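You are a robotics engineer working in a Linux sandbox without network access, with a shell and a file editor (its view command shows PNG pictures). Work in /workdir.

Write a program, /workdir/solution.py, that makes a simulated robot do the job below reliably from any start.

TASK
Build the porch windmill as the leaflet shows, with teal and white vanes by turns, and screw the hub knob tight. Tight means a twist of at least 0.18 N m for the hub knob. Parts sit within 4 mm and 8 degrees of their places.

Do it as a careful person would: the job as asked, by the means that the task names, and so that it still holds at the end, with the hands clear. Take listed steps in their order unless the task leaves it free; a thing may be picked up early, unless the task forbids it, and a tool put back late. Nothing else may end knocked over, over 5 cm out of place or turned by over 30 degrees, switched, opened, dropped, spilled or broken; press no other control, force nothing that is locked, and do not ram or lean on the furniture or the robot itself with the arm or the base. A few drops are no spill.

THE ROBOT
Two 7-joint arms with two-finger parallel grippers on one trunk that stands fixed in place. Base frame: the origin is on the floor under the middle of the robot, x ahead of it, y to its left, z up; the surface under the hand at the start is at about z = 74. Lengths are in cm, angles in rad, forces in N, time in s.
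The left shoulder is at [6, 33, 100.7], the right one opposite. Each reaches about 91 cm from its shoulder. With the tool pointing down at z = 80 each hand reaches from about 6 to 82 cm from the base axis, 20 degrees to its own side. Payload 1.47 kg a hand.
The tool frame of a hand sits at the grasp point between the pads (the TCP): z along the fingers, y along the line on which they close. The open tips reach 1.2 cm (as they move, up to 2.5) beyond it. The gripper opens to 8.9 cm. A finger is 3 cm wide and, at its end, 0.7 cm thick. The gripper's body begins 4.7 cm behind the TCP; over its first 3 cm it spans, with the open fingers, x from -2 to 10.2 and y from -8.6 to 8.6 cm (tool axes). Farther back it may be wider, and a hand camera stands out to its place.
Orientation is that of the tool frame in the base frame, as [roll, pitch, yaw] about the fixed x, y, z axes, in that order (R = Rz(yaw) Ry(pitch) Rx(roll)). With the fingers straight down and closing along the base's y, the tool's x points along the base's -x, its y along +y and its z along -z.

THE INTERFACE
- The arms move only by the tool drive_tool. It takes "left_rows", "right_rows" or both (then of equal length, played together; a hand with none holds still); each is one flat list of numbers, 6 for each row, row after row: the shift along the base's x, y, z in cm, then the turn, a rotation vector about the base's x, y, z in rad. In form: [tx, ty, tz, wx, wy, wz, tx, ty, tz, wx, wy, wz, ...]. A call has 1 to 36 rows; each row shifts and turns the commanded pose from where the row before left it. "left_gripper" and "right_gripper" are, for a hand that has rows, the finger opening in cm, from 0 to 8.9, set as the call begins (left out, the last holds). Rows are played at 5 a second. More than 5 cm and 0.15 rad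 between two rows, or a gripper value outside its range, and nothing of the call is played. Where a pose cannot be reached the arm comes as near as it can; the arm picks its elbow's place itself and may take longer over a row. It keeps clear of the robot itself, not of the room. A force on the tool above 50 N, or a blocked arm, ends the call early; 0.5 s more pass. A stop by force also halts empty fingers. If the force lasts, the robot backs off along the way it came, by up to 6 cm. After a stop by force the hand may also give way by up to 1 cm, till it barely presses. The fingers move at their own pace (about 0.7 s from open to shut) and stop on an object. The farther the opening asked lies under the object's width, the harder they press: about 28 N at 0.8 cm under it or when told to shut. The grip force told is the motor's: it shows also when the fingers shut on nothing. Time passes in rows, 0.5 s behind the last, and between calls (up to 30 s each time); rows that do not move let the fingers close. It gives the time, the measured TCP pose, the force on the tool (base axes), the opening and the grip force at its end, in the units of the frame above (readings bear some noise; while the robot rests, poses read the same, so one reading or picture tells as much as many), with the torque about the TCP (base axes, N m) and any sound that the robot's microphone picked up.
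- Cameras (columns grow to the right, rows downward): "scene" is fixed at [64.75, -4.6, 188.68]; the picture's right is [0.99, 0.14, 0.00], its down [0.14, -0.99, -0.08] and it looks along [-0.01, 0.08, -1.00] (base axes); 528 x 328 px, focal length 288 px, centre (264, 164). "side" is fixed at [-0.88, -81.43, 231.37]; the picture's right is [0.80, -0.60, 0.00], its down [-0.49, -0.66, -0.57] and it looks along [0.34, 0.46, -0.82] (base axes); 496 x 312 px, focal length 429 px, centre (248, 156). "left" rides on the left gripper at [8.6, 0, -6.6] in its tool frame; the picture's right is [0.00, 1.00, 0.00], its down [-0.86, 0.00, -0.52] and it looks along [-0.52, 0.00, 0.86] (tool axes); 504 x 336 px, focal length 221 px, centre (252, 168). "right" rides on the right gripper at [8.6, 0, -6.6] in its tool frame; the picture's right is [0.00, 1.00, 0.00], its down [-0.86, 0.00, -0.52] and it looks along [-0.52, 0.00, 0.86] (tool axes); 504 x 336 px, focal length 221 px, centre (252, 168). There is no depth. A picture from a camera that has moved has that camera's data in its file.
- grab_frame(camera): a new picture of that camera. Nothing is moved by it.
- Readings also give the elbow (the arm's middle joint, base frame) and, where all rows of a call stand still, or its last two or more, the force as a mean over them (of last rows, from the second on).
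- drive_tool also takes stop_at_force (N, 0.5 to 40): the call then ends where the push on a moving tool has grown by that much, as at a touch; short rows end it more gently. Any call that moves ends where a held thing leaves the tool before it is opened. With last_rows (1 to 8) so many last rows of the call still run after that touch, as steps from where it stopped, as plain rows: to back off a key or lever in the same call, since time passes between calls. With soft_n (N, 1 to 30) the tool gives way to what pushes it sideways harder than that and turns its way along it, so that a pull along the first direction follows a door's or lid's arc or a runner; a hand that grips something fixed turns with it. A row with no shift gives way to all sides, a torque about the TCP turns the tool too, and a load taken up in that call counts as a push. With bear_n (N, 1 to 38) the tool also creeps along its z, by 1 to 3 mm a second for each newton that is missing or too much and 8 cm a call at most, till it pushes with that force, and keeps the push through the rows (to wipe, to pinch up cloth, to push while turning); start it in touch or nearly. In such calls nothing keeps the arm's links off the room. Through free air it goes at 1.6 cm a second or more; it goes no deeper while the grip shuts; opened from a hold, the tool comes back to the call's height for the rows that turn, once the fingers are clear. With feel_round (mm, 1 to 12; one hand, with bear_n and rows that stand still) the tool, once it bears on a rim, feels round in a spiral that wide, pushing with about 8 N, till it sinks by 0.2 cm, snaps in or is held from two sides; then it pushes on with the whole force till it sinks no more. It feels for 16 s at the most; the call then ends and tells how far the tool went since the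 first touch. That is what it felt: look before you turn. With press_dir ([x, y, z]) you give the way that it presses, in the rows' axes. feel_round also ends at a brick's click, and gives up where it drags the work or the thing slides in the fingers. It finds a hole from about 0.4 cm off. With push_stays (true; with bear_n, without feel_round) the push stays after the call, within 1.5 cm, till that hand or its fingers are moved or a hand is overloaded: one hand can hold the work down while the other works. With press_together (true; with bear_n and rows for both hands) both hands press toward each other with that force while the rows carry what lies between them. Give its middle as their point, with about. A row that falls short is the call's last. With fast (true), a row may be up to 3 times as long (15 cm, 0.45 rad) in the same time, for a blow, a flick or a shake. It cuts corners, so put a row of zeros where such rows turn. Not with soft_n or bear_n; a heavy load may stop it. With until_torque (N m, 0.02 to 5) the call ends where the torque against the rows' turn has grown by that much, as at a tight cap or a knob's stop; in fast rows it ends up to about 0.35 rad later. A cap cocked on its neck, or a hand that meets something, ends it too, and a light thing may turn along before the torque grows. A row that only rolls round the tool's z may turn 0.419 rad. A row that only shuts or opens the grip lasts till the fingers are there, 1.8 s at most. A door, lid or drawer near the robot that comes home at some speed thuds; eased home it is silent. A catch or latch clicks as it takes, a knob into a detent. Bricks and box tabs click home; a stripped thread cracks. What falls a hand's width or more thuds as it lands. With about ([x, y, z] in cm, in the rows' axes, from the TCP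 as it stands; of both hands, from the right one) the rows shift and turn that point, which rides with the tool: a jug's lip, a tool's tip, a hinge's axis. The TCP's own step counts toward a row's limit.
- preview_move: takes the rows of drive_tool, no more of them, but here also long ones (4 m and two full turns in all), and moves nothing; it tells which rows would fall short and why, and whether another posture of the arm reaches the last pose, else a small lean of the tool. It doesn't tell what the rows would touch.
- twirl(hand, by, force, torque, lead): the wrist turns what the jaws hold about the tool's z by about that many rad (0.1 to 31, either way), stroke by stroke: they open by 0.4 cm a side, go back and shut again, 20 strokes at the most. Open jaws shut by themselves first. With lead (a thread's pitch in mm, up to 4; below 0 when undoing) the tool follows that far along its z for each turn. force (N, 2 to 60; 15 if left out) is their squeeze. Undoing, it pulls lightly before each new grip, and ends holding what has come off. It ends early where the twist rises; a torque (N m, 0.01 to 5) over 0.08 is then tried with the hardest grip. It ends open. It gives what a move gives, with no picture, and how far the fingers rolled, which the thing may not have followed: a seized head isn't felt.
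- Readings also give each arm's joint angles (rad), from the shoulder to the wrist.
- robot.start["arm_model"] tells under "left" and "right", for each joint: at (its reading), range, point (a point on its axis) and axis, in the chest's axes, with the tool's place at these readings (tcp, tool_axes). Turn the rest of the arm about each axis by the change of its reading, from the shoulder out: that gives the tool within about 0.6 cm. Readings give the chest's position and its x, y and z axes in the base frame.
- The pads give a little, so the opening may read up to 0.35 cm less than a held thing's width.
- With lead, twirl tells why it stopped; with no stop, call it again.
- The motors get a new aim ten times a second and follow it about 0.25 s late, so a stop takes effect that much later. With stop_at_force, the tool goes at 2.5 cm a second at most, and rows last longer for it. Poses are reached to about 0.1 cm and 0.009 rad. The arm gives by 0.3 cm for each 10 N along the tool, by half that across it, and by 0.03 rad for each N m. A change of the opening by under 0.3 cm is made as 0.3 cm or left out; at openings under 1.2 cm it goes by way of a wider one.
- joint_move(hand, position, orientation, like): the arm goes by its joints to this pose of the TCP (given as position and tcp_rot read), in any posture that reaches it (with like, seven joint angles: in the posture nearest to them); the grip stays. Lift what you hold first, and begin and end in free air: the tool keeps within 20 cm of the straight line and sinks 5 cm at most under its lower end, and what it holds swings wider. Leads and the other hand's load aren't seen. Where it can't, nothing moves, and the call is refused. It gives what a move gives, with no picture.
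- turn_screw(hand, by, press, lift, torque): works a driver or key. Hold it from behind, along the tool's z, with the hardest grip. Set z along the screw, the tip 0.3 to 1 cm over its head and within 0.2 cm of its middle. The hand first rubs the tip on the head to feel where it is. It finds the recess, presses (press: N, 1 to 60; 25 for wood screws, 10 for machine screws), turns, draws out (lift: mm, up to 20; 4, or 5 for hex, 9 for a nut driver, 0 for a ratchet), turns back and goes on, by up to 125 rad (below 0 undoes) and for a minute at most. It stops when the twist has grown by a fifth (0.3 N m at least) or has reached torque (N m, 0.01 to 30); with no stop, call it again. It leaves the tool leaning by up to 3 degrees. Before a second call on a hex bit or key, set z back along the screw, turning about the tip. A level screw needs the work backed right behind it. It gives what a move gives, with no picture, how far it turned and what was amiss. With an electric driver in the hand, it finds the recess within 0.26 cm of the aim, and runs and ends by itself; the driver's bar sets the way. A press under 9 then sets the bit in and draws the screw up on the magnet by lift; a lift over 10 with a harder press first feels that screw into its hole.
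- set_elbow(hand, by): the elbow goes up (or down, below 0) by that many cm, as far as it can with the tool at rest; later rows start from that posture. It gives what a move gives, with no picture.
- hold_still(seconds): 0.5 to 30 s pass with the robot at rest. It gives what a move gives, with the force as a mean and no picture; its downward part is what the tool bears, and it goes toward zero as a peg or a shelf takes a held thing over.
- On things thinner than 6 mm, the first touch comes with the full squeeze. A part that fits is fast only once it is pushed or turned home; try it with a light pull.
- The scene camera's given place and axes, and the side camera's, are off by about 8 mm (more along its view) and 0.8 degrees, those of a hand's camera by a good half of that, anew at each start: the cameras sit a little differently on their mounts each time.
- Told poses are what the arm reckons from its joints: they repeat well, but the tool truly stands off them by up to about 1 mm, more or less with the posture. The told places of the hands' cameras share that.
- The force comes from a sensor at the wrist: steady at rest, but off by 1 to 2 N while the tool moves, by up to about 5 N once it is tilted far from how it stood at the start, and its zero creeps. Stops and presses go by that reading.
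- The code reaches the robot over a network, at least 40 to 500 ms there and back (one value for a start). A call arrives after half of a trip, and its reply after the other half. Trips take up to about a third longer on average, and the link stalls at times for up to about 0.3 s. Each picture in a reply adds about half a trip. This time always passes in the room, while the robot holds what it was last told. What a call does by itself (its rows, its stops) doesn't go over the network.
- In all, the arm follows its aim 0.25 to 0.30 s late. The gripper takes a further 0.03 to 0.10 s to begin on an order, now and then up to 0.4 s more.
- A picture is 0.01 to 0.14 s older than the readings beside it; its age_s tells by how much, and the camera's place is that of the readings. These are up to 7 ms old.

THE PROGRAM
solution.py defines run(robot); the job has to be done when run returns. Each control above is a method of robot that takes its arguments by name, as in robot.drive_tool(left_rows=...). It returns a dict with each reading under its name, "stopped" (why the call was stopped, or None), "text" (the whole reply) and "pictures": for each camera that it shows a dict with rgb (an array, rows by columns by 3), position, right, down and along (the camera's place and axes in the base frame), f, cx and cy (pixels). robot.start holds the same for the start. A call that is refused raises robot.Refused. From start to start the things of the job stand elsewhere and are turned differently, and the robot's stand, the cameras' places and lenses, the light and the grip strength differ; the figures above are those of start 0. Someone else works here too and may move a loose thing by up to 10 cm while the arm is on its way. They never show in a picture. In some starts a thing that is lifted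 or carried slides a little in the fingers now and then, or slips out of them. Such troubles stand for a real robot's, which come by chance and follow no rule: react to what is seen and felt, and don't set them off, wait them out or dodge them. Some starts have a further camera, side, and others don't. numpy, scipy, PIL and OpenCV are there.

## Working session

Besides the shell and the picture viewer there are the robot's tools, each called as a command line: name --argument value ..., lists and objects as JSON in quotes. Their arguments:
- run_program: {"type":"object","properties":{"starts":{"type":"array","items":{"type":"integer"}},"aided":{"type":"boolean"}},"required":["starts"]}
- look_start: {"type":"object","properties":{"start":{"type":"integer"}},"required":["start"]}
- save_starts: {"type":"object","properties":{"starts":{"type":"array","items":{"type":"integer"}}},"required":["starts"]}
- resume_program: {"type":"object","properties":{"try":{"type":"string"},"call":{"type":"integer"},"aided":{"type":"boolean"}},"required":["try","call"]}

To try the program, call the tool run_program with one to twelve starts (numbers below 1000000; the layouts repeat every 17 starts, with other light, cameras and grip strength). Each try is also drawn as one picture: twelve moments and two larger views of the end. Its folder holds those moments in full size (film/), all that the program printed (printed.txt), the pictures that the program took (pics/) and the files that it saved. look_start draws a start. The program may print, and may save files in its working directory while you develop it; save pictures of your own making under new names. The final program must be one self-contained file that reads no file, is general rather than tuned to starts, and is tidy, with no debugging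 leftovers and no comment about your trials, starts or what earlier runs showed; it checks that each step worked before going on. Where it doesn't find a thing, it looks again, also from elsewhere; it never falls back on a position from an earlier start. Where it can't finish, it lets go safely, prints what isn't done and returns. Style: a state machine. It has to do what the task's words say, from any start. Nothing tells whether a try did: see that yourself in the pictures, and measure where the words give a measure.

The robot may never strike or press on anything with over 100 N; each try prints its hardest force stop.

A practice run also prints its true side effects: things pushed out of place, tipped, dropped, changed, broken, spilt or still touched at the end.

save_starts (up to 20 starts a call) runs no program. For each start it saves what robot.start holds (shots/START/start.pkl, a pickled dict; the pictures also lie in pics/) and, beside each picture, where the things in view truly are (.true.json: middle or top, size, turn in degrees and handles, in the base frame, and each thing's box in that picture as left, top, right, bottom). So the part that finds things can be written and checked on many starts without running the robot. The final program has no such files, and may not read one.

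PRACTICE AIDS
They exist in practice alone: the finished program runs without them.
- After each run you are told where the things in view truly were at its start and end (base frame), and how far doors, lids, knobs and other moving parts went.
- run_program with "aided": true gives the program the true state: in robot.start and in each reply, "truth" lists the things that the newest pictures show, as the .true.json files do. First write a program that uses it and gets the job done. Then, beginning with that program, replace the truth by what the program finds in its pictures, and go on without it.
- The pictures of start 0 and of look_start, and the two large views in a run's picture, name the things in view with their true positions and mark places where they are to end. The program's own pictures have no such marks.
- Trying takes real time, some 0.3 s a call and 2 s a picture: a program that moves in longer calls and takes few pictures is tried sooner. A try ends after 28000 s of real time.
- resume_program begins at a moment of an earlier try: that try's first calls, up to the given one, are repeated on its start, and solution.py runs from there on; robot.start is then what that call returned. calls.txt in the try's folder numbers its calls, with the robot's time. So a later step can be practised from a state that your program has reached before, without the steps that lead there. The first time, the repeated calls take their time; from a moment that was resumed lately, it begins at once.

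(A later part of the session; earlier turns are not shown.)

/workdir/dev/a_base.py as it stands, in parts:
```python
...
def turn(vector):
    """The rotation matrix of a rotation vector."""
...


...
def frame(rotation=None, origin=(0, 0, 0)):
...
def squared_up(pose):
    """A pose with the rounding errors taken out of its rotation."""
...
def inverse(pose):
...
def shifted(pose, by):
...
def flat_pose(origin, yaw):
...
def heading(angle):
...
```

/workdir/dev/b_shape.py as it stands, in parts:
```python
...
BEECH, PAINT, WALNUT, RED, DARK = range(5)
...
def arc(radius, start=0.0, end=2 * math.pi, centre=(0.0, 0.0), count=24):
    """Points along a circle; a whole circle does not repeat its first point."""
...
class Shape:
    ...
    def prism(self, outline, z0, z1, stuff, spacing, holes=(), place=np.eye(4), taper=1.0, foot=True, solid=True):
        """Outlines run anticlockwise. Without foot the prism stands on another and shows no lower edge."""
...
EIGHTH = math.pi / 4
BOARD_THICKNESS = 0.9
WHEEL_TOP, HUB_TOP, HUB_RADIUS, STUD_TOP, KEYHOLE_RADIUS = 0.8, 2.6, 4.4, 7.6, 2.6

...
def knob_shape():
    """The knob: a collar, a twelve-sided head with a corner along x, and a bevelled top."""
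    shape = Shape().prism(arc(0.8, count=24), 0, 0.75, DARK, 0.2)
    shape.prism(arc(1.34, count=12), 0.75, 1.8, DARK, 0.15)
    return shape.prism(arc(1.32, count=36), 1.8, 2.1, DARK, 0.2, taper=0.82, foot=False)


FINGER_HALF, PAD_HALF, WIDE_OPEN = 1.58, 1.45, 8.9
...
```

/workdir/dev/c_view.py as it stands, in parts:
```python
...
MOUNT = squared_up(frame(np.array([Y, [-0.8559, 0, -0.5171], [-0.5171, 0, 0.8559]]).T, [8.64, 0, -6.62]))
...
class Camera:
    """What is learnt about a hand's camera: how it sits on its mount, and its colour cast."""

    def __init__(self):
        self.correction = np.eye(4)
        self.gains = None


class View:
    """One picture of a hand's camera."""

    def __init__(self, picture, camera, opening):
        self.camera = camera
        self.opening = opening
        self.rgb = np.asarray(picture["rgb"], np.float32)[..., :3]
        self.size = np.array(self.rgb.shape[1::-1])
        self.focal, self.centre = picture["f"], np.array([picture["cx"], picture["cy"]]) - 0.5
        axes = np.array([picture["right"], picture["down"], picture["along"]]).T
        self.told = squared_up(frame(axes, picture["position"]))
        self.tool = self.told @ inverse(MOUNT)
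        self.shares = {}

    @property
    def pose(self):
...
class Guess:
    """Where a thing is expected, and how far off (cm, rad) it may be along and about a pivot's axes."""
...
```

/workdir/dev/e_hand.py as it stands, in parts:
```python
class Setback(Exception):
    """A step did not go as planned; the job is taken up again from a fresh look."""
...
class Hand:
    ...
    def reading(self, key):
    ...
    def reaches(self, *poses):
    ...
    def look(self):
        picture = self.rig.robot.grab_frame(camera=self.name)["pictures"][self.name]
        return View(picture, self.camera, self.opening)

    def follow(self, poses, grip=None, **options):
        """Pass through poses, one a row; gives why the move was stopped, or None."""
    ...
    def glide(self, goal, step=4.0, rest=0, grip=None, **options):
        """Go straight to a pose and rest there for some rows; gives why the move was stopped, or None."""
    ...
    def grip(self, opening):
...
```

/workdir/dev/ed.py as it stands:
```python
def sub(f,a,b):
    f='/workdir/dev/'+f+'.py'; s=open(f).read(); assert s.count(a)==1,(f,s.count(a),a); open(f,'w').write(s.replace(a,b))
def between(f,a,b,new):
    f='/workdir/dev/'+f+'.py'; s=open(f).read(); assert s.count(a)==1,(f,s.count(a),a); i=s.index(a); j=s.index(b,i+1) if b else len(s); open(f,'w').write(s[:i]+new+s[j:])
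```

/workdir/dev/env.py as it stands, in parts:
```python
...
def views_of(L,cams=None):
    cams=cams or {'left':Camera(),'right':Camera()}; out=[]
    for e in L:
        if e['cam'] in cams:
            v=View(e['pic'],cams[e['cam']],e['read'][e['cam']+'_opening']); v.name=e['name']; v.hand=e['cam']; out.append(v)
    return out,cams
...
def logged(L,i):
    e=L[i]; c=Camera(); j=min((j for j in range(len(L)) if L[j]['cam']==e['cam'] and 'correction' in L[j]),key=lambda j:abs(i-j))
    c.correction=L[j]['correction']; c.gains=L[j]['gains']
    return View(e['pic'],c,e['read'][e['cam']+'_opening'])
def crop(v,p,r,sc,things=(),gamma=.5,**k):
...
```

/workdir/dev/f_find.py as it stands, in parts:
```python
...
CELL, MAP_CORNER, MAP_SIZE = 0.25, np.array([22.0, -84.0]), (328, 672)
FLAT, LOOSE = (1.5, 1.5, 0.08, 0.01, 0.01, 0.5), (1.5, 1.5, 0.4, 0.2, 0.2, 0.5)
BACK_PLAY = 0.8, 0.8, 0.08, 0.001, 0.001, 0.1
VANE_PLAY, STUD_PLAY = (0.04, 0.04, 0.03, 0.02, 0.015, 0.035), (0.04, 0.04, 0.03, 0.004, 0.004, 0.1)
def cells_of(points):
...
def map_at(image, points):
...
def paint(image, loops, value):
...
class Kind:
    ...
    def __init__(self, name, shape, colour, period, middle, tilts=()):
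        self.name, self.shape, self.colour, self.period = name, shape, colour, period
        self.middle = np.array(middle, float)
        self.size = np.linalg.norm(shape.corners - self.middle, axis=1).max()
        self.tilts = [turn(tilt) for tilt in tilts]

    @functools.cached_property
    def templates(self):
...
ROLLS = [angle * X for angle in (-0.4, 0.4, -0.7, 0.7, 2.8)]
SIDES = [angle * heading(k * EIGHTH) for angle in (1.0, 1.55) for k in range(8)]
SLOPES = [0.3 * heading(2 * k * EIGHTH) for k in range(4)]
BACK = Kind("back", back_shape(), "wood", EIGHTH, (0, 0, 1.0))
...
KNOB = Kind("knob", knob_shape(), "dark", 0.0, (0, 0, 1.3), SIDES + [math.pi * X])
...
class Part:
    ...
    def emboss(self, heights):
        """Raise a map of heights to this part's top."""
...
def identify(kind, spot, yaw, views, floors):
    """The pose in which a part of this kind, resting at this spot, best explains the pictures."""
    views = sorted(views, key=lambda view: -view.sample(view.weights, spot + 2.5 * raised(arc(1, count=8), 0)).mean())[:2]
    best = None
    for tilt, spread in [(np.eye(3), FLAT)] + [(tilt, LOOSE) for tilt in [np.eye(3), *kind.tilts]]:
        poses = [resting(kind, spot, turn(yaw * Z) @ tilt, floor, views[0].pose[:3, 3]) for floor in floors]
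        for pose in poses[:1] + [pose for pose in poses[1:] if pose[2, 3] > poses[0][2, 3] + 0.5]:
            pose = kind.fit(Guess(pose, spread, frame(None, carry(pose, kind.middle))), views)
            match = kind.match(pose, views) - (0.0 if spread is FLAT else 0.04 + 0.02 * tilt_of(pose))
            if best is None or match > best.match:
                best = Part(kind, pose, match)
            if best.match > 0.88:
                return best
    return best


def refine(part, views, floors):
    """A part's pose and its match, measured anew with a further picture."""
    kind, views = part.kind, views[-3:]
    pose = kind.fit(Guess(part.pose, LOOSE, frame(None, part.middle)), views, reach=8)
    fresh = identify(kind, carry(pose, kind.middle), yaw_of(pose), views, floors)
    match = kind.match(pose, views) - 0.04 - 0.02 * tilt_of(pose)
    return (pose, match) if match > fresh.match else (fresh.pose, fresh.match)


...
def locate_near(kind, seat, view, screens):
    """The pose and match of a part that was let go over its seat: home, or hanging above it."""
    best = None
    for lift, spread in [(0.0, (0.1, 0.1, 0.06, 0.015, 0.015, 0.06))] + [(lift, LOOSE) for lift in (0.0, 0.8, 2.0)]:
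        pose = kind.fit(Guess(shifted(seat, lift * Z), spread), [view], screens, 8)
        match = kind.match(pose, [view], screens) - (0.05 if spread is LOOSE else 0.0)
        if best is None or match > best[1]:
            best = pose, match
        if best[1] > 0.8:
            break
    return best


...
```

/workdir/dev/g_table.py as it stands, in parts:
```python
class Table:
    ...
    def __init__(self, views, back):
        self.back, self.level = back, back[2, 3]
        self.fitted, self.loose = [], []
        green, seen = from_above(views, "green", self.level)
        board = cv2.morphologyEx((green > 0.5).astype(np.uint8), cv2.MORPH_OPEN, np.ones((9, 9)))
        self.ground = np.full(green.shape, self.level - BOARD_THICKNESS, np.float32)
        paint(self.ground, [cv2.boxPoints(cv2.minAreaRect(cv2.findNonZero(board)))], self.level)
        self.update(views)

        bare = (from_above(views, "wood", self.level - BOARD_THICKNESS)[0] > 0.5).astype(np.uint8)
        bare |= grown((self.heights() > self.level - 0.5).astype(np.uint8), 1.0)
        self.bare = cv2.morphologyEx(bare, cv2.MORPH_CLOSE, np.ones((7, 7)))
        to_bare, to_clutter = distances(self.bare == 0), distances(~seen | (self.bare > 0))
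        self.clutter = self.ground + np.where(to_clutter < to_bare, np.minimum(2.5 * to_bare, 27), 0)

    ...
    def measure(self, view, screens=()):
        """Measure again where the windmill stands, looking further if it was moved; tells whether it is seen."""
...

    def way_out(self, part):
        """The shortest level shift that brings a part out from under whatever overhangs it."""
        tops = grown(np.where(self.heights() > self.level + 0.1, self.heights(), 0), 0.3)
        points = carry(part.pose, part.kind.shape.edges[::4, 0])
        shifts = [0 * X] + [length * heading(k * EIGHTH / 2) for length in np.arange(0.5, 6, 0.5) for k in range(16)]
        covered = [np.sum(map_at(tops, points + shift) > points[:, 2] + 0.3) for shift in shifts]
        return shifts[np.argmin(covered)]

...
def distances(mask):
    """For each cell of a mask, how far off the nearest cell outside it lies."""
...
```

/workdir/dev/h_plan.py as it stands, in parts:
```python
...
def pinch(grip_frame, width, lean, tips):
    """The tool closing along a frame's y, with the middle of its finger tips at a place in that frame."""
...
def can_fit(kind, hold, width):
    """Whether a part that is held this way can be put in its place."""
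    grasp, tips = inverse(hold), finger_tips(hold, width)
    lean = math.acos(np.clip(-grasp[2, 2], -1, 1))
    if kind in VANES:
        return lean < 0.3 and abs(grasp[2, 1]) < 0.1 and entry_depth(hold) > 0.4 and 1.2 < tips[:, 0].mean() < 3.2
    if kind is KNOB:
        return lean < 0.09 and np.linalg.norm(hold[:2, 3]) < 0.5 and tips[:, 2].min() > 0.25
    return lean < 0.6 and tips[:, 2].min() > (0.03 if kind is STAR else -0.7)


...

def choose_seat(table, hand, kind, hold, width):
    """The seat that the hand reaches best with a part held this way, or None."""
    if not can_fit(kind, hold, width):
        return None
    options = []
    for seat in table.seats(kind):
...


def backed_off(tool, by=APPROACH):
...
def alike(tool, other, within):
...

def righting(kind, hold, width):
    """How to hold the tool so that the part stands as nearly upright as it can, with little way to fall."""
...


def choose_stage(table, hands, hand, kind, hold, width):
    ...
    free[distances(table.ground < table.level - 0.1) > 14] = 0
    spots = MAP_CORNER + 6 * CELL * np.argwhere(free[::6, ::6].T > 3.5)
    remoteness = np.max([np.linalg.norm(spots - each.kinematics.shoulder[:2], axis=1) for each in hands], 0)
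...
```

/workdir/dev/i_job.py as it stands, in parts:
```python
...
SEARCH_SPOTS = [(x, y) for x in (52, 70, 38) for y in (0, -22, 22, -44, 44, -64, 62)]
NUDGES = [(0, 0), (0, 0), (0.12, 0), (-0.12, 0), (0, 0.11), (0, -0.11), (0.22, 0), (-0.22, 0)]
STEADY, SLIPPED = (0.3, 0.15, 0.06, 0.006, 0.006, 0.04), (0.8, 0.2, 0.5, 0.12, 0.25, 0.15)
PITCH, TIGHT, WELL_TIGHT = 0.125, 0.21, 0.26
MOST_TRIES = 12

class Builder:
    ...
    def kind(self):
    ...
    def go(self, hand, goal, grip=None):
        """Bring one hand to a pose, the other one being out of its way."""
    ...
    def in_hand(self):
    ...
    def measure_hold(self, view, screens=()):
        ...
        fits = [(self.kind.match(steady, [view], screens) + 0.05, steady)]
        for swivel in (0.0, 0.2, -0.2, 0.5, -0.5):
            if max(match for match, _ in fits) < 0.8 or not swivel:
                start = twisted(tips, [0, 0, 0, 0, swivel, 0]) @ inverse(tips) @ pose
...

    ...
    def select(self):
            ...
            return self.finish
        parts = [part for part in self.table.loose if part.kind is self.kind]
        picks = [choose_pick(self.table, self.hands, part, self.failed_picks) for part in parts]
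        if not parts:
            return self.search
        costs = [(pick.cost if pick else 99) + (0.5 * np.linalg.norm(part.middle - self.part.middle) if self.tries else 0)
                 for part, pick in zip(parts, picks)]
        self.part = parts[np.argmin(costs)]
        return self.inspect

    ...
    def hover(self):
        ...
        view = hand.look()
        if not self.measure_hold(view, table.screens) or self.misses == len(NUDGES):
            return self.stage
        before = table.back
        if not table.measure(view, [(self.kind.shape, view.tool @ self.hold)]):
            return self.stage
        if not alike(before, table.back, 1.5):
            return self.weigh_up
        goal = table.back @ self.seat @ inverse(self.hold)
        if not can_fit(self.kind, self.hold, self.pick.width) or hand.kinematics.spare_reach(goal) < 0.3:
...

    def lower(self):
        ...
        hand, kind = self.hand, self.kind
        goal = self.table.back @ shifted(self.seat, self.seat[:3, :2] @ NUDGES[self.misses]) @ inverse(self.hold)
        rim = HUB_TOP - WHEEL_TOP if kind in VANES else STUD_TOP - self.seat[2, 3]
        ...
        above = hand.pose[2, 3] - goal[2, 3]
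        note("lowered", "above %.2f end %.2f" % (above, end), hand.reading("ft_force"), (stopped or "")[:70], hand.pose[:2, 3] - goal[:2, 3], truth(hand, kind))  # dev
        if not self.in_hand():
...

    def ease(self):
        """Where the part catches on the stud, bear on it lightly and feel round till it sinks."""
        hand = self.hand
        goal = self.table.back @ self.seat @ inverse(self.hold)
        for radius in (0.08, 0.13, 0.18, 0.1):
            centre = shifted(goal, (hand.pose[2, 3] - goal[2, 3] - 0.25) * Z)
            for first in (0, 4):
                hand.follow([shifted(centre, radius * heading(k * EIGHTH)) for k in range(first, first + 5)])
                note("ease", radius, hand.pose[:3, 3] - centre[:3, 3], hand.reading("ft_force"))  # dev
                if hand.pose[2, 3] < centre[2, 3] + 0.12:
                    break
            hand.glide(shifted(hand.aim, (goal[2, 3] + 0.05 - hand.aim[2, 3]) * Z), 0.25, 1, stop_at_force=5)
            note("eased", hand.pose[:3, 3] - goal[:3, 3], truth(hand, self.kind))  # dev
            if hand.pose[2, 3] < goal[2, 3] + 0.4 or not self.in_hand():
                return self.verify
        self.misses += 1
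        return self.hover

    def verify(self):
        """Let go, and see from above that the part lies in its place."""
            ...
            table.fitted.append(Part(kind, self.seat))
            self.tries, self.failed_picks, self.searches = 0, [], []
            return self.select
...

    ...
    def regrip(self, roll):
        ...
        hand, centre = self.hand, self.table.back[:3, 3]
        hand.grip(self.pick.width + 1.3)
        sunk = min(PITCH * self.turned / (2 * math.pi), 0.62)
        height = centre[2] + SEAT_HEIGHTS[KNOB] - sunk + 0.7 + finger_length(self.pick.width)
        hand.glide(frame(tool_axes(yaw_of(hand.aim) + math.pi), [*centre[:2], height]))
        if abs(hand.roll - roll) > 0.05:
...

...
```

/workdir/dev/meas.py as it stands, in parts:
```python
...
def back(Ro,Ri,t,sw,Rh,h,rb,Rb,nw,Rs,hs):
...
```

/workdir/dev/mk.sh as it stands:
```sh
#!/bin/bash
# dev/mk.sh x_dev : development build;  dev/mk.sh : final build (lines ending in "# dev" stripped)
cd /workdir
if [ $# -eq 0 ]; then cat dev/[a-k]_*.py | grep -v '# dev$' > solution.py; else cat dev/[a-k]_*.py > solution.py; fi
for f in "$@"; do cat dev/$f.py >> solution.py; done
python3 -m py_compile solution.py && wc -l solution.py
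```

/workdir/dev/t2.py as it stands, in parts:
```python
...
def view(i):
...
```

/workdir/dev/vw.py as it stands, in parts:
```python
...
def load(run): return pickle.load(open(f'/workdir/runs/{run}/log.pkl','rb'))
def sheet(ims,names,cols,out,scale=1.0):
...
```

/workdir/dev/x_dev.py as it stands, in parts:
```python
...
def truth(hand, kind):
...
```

```bash
cd /workdir && python3 - <<'EOF'
exec(open('/workdir/dev/ed.py').read())
# frame offset
sub('c_view','''    """What is learnt about a hand's camera: how it sits on its mount, and its colour cast."""

    def __init__(self):
        self.correction = np.eye(4)
        self.gains = None
''','''    """What is learnt about a hand's camera: how it sits on its mount, and its colour cast."""

    def __init__(self):
        self.correction = np.eye(4)
        self.gains = None
        self.offsets = collections.deque(maxlen=8)
''')
sub('c_view','''    def __init__(self, picture, camera, opening):''','''    def __init__(self, picture, camera, opening, position):''')
sub('c_view','''        self.told = squared_up(frame(axes, picture["position"]))
''','''        told = squared_up(frame(axes, picture["position"]))
        # The camera's told place is smoother than the tool's reading, but stands a little off it.
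        camera.offsets.append(position - (told @ inverse(MOUNT))[:3, 3])
        self.told = shifted(told, np.mean(camera.offsets, 0))
''')
sub('e_hand','View(picture, self.camera, self.opening)','View(picture, self.camera, self.opening, self.reading("position"))')
sub('env',"e['read'][e['cam']+'_opening']); v.name","e['read'][e['cam']+'_opening'],np.array(e['read'][e['cam']+'_position'])); v.name")
sub('env',"return View(e['pic'],c,e['read'][e['cam']+'_opening'])","return View(e['pic'],c,e['read'][e['cam']+'_opening'],np.array(e['read'][e['cam']+'_position']))")
# knob
sub('b_shape','shape.prism(arc(1.34, count=12), 0.75, 1.8, DARK, 0.15)','shape.prism(arc(1.31, count=12), 0.75, 1.8, DARK, 0.15)')
sub('b_shape','arc(1.32, count=36), 1.8, 2.1, DARK, 0.2, taper=0.82','arc(1.29, count=36), 1.8, 2.12, DARK, 0.2, taper=0.83')
sub('f_find','''FLAT, LOOSE = (1.5, 1.5, 0.08, 0.01, 0.01, 0.5), (1.5, 1.5, 0.4, 0.2, 0.2, 0.5)
''','''FLAT = 1.5, 1.5, 0.05, 0.01, 0.01, 0.5
''')
sub('f_find','''        self.tilts = [turn(tilt) for tilt in tilts]
''','''        self.tilts = [turn(tilt) for tilt in tilts]
        self.loosely = 1.5, 1.5, 0.05 * self.size, 0.2, 0.2, 0.5
''')
sub('f_find','[(tilt, LOOSE) for tilt in [np.eye(3), *kind.tilts]]','[(tilt, kind.loosely) for tilt in [np.eye(3), *kind.tilts]]')
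sub('f_find','Guess(part.pose, LOOSE, frame','Guess(part.pose, kind.loosely, frame')
sub('f_find','[(lift, LOOSE) for lift in (0.0, 0.8, 2.0)]','[(lift, kind.loosely) for lift in (0.0, 0.9, 2.0, 3.4)]')
sub('f_find','(0.05 if spread is LOOSE else 0.0)','(0.05 if spread is kind.loosely else 0.0)')
sub('f_find','for angle in (1.0, 1.55) for k','for angle in (0.97, 1.55) for k')
sub('h_plan','np.linalg.norm(hold[:2, 3]) < 0.5 and','np.linalg.norm(hold[:2, 3]) < 0.25 and')
sub('i_job','''        for swivel in (0.0, 0.2, -0.2, 0.5, -0.5):
            if max(match for match, _ in fits) < 0.8 or not swivel:''','''        for swivel in (0.0, 0.2, -0.2, 0.5, -0.5) if self.kind is not KNOB else ():
            if max(match for match, _ in fits) < 0.8 or not swivel:''')
# nudges, pecking
sub('i_job','''NUDGES = [(0, 0), (0, 0), (0.12, 0), (-0.12, 0), (0, 0.11), (0, -0.11), (0.22, 0), (-0.22, 0)]
''','')
sub('i_job','MOST_TRIES = 12','MOST_TRIES, MOST_MISSES = 12, 8')
sub('i_job','self.misses == len(NUDGES)','self.misses == MOST_MISSES')
sub('h_plan','''def choose_seat(''','''def nudge(count):
    """Ever wider small shifts, with slight tilts that bring the arm's joints onto other steps."""
    return frame(turn(0.003 * min(count, 1) * heading(1.7 * count)), 0.04 * math.sqrt(count) * heading(2.4 * count))


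def choose_seat(''')
sub('i_job','goal = self.table.back @ shifted(self.seat, self.seat[:3, :2] @ NUDGES[self.misses]) @ inverse(self.hold)','goal = self.table.back @ self.seat @ nudge(self.misses) @ inverse(self.hold)')
sub('i_job','''hand.pose[:2, 3] - goal[:2, 3], truth(hand, kind))  # dev''','''"off", tw(self.table.back @ self.seat, hand.look().tool @ self.hold), self.misses, kind.name, hand.name)  # dev''')
between('i_job','    def ease(self):','    def verify(self):','''    def ease(self):
        """Where the part catches on the stud, lift it a little and set it down anew till it sinks."""
        hand, seat = self.hand, self.table.back @ self.seat
        home = (seat @ inverse(self.hold))[2, 3]
        caught = hand.pose[2, 3] - home
        for count in range(1, 15):
            tool = seat @ nudge(count) @ inverse(self.hold)
            lifted = shifted(hand.aim, (home + caught + 0.3 - hand.aim[2, 3]) * Z)
            hand.follow([lifted] + [shifted(tool, (caught + by) * Z) for by in (0.3, 0.3, 0.1, -0.15, -0.4)])
            note("ease", count, hand.pose[2, 3] - home - caught, hand.reading("ft_force"))  # dev
            if hand.pose[2, 3] < home + caught - 0.25:
                hand.glide(shifted(tool, 0.05 * Z), 0.25, 1, stop_at_force=5)
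                caught = hand.pose[2, 3] - home
            if caught < 0.4 or not self.in_hand():
                return self.verify
        self.misses += 2
        return self.hover

''')
sub('i_job','self.misses == MOST_MISSES','self.misses >= MOST_MISSES')
# select, shift
sub('i_job','''        parts = [part for part in self.table.loose if part.kind is self.kind]
        picks''','''        if self.table.way_to_room(self.hands).any() and self.tries < 6:
            return self.shift
        parts = [part for part in self.table.loose if part.kind is self.kind]
        picks''')
sub('i_job','''        costs = [(pick.cost if pick else 99) + (0.5 * np.linalg.norm(part.middle - self.part.middle) if self.tries else 0)
                 for part, pick in zip(parts, picks)]
        self.part = parts[np.argmin(costs)]
        return self.inspect''','''        costs = [(pick.cost if pick else 99) + (0.5 * np.linalg.norm(part.middle - self.part.middle) if self.part else 0)
                 for part, pick in zip(parts, picks)]
        self.part = parts[np.argmin(costs)]
        return self.inspect

    def shift(self):
        """Slide the windmill by its stud to where its vanes have room and the hands reach it."""
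        self.tries += 1
        table, before = self.table, self.table.back
        way = table.way_to_room(self.hands)
        hand, tool = choose_drag(table, self.hands, way)
        self.go(hand, backed_off(tool), WIDE_OPEN)
        if table.measure(hand.look()) and alike(before, table.back, 0.5) and not hand.glide(tool, 0.5, grip=4.0, stop_at_force=5):
            hand.grip(0.0)
            hand.glide(shifted(tool, way), 0.5, stop_at_force=10)
            table.back = shifted(table.back, (hand.pose - tool)[:3, 3] * [1, 1, 0])
            hand.grip(4.0)
        hand.glide(backed_off(hand.aim), 2.0, 2, WIDE_OPEN)
        note("shifted", way, table.back[:3, 3])  # dev
        table.measure(hand.look())
        return self.select''')
sub('i_job','self.tries, self.failed_picks, self.searches = 0, [], []','self.part, self.tries, self.failed_picks, self.searches = None, 0, [], []')
sub('i_job','''        if not table.measure(view, [(self.kind.shape, view.tool @ self.hold)]):
            return self.stage
        if not alike(before, table.back, 1.5):
            return self.weigh_up
''','''        if not table.measure(view, [(self.kind.shape, view.tool @ self.hold)]) or not alike(before, table.back, 1.5):
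            return self.stage
''')
sub('g_table','''    def way_out(self, part):''','''    def way_to_room(self, hands):
        """The shift that gives the windmill room for its vanes within a hand's reach; none if it has both."""
        taken = self.clutter - self.ground
        for part in self.loose:
            part.emboss(taken)
        room, hub = distances(taken < 1.5), self.back[:3, 3]

        def remoteness(spot):
            return min(np.linalg.norm((hand.kinematics.shoulder - spot)[:2]) for hand in hands)

        crowded = map_at(room, hub) < SWEEP + 0.4 and len(self.fitted) < 8
        if (crowded or remoteness(hub) > 70.0) and len(self.fitted) < 10:
            least = min(map_at(room, hub) - 0.3, SWEEP if self.fitted else BACK.size)
            steps = np.arange(-12, 12.1, 0.5)
            ways = [np.array([x, y, 0]) for x in steps for y in steps]
            for way in sorted(ways, key=lambda way: np.linalg.norm((hub + way)[:2] - self.middle)):
                rooms = map_at(room, hub + np.linspace(0, 1, 12)[:, None] * way)
                if rooms[-1] > SWEEP + 1.0 and rooms.min() > least and remoteness(hub + way) < 69.0:
                    return way
        return 0 * X

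    def way_out(self, part):''')
sub('g_table','''        paint(self.ground, [cv2.boxPoints(cv2.minAreaRect(cv2.findNonZero(board)))], self.level)
''','''        corners = cv2.boxPoints(cv2.minAreaRect(cv2.findNonZero(board)))
        paint(self.ground, [corners], self.level)
        self.middle = MAP_CORNER + CELL * corners.mean(0)
''')
sub('b_shape','''BOARD_THICKNESS = 0.9
''','''BOARD_THICKNESS, SWEEP = 0.9, 14.3
''')
sub('h_plan','''def righting(''','''def choose_drag(table, hands, way):
    """A hand and a pose in which it can hold the stud all along a way."""
    for lean in (0.0, 0.25, 0.5):
        for hand in sorted(hands, key=lambda hand: np.linalg.norm(hand.kinematics.shoulder - table.back[:3, 3])):
            away = table.back[:3, 3] - hand.kinematics.shoulder
            place = flat_pose(table.back[:3, 3] + (STUD_TOP - 1.4) * Z, math.atan2(away[1], away[0]) + math.pi)
            tool = pinch(place, 0.8, -lean, (0, 0, 0))
            if hand.reaches(tool, backed_off(tool), backed_off(shifted(tool, way))):
                return hand, tool
    raise Setback("no hand reaches the windmill")


def righting(''')
sub('h_plan','''    spots = MAP_CORNER + 6 * CELL * np.argwhere(free[::6, ::6].T > 3.5)''','''    for centre in (table.back[:2, 3], table.middle):
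        paint(free, [cells_of(arc(SWEEP + 0.5, centre=centre))], 0)
    spots = MAP_CORNER + 6 * CELL * np.argwhere(free[::6, ::6].T > 3.5)''')
# knob regrip
sub('i_job','''        hand.grip(self.pick.width + 1.3)
        sunk''','''        hand.grip(self.pick.width + 1.3)
        note("drift", hand.aim[:3, 3] - hand.pose[:3, 3], hand.reading("ft_force"))  # dev
        hand.aim = shifted(hand.aim, (hand.pose[2, 3] - hand.aim[2, 3]) * Z)
        sunk''')
EOF
cat > dev/t_plan.py <<'EOF'
exec(open('/workdir/dev/env.py').read())
def note(*a): pass
def tw(a,b): return 0
ims=[];N=[]
for run in sys.argv[1:]:
    T=pickle.load(open(f'/workdir/runs/{run}/table.pkl','rb'))
    h=T['heights'].astype(np.float32); c=T['clutter'].astype(np.float32); z=h.min()
    im=np.dstack([np.clip((c-z)*20,0,255),np.clip((h-z)*60,0,255),T['bare']*90]).astype(np.uint8)
    ims.append(im[::-1]); N.append(run)
sheet(ims,N,4,'/workdir/tmp/a.png',0.95)
EOF
python3 dev/t_plan.py 015_start1 015_start2 015_start3 015_start7; dev/mk.sh x_dev
```

```text
1809 solution.py
```

View /workdir/tmp/a.png

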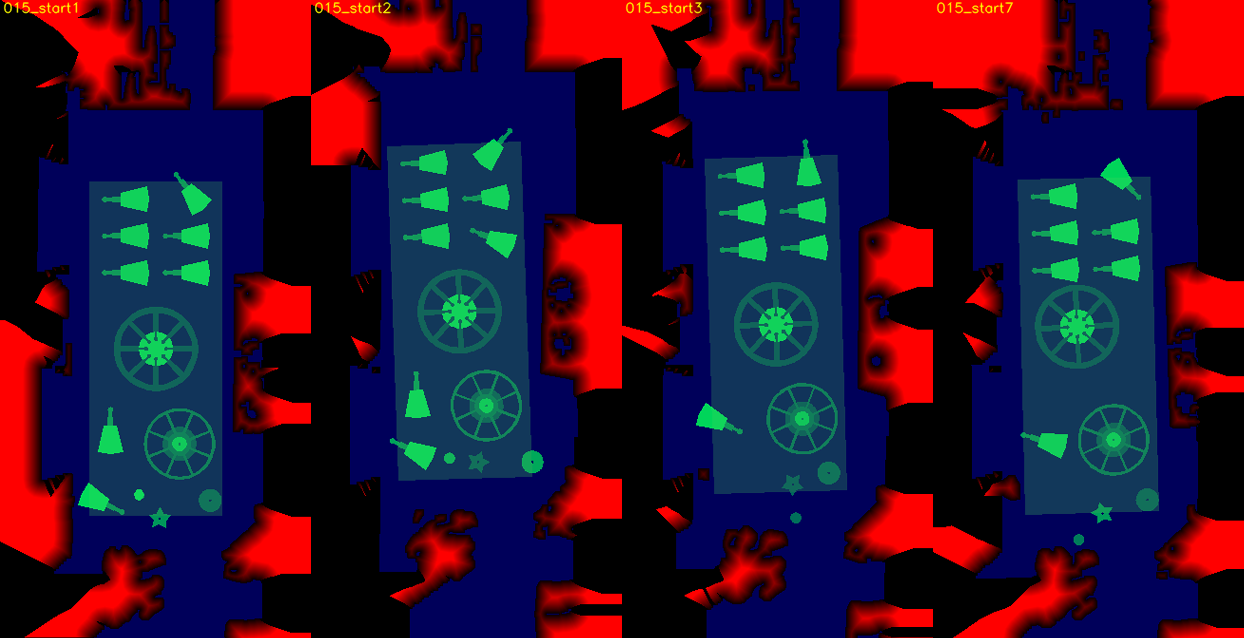

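```bash
cd /workdir && ls && wc -l dev/*.py solution.py
```

```text
__pycache__
dev
pics
runs
shots
solution.py
start0
tmp
    73 dev/a_base.py
   187 dev/b_shape.py
   253 dev/c_view.py
    41 dev/col.py
    79 dev/d_kin.py
   132 dev/e_hand.py
     4 dev/ed.py
    38 dev/env.py
   201 dev/f_find.py
   151 dev/g_table.py
   213 dev/h_plan.py
   471 dev/i_job.py
    26 dev/kin0.py
    14 dev/m1.py
    25 dev/m2.py
    21 dev/m3.py
   131 dev/meas.py
    81 dev/old_shape.py
    25 dev/p1.py
    28 dev/p2.py
    23 dev/p3.py
    12 dev/p4.py
    61 dev/probe_lib.py
     3 dev/s1.py
     6 dev/t1.py
    53 dev/t2.py
     9 dev/t3.py
    47 dev/t4.py
    10 dev/t5.py
    13 dev/t6.py
    20 dev/t_cal.py
    10 dev/t_cal2.py
    18 dev/t_fin.py
    20 dev/t_find.py
    21 dev/t_find2.py
    11 dev/t_kin.py
    10 dev/t_lay.py
    10 dev/t_plan.py
    10 dev/t_sink.py
    12 dev/vw.py
    39 dev/x1.py
    41 dev/x2.py
    27 dev/x3.py
    13 dev/x4.py
    16 dev/x5.py
    19 dev/x6.py
    15 dev/x7.py
    49 dev/x_dev.py
    35 dev/x_lib.py
  1809 solution.py
  4636 total
```

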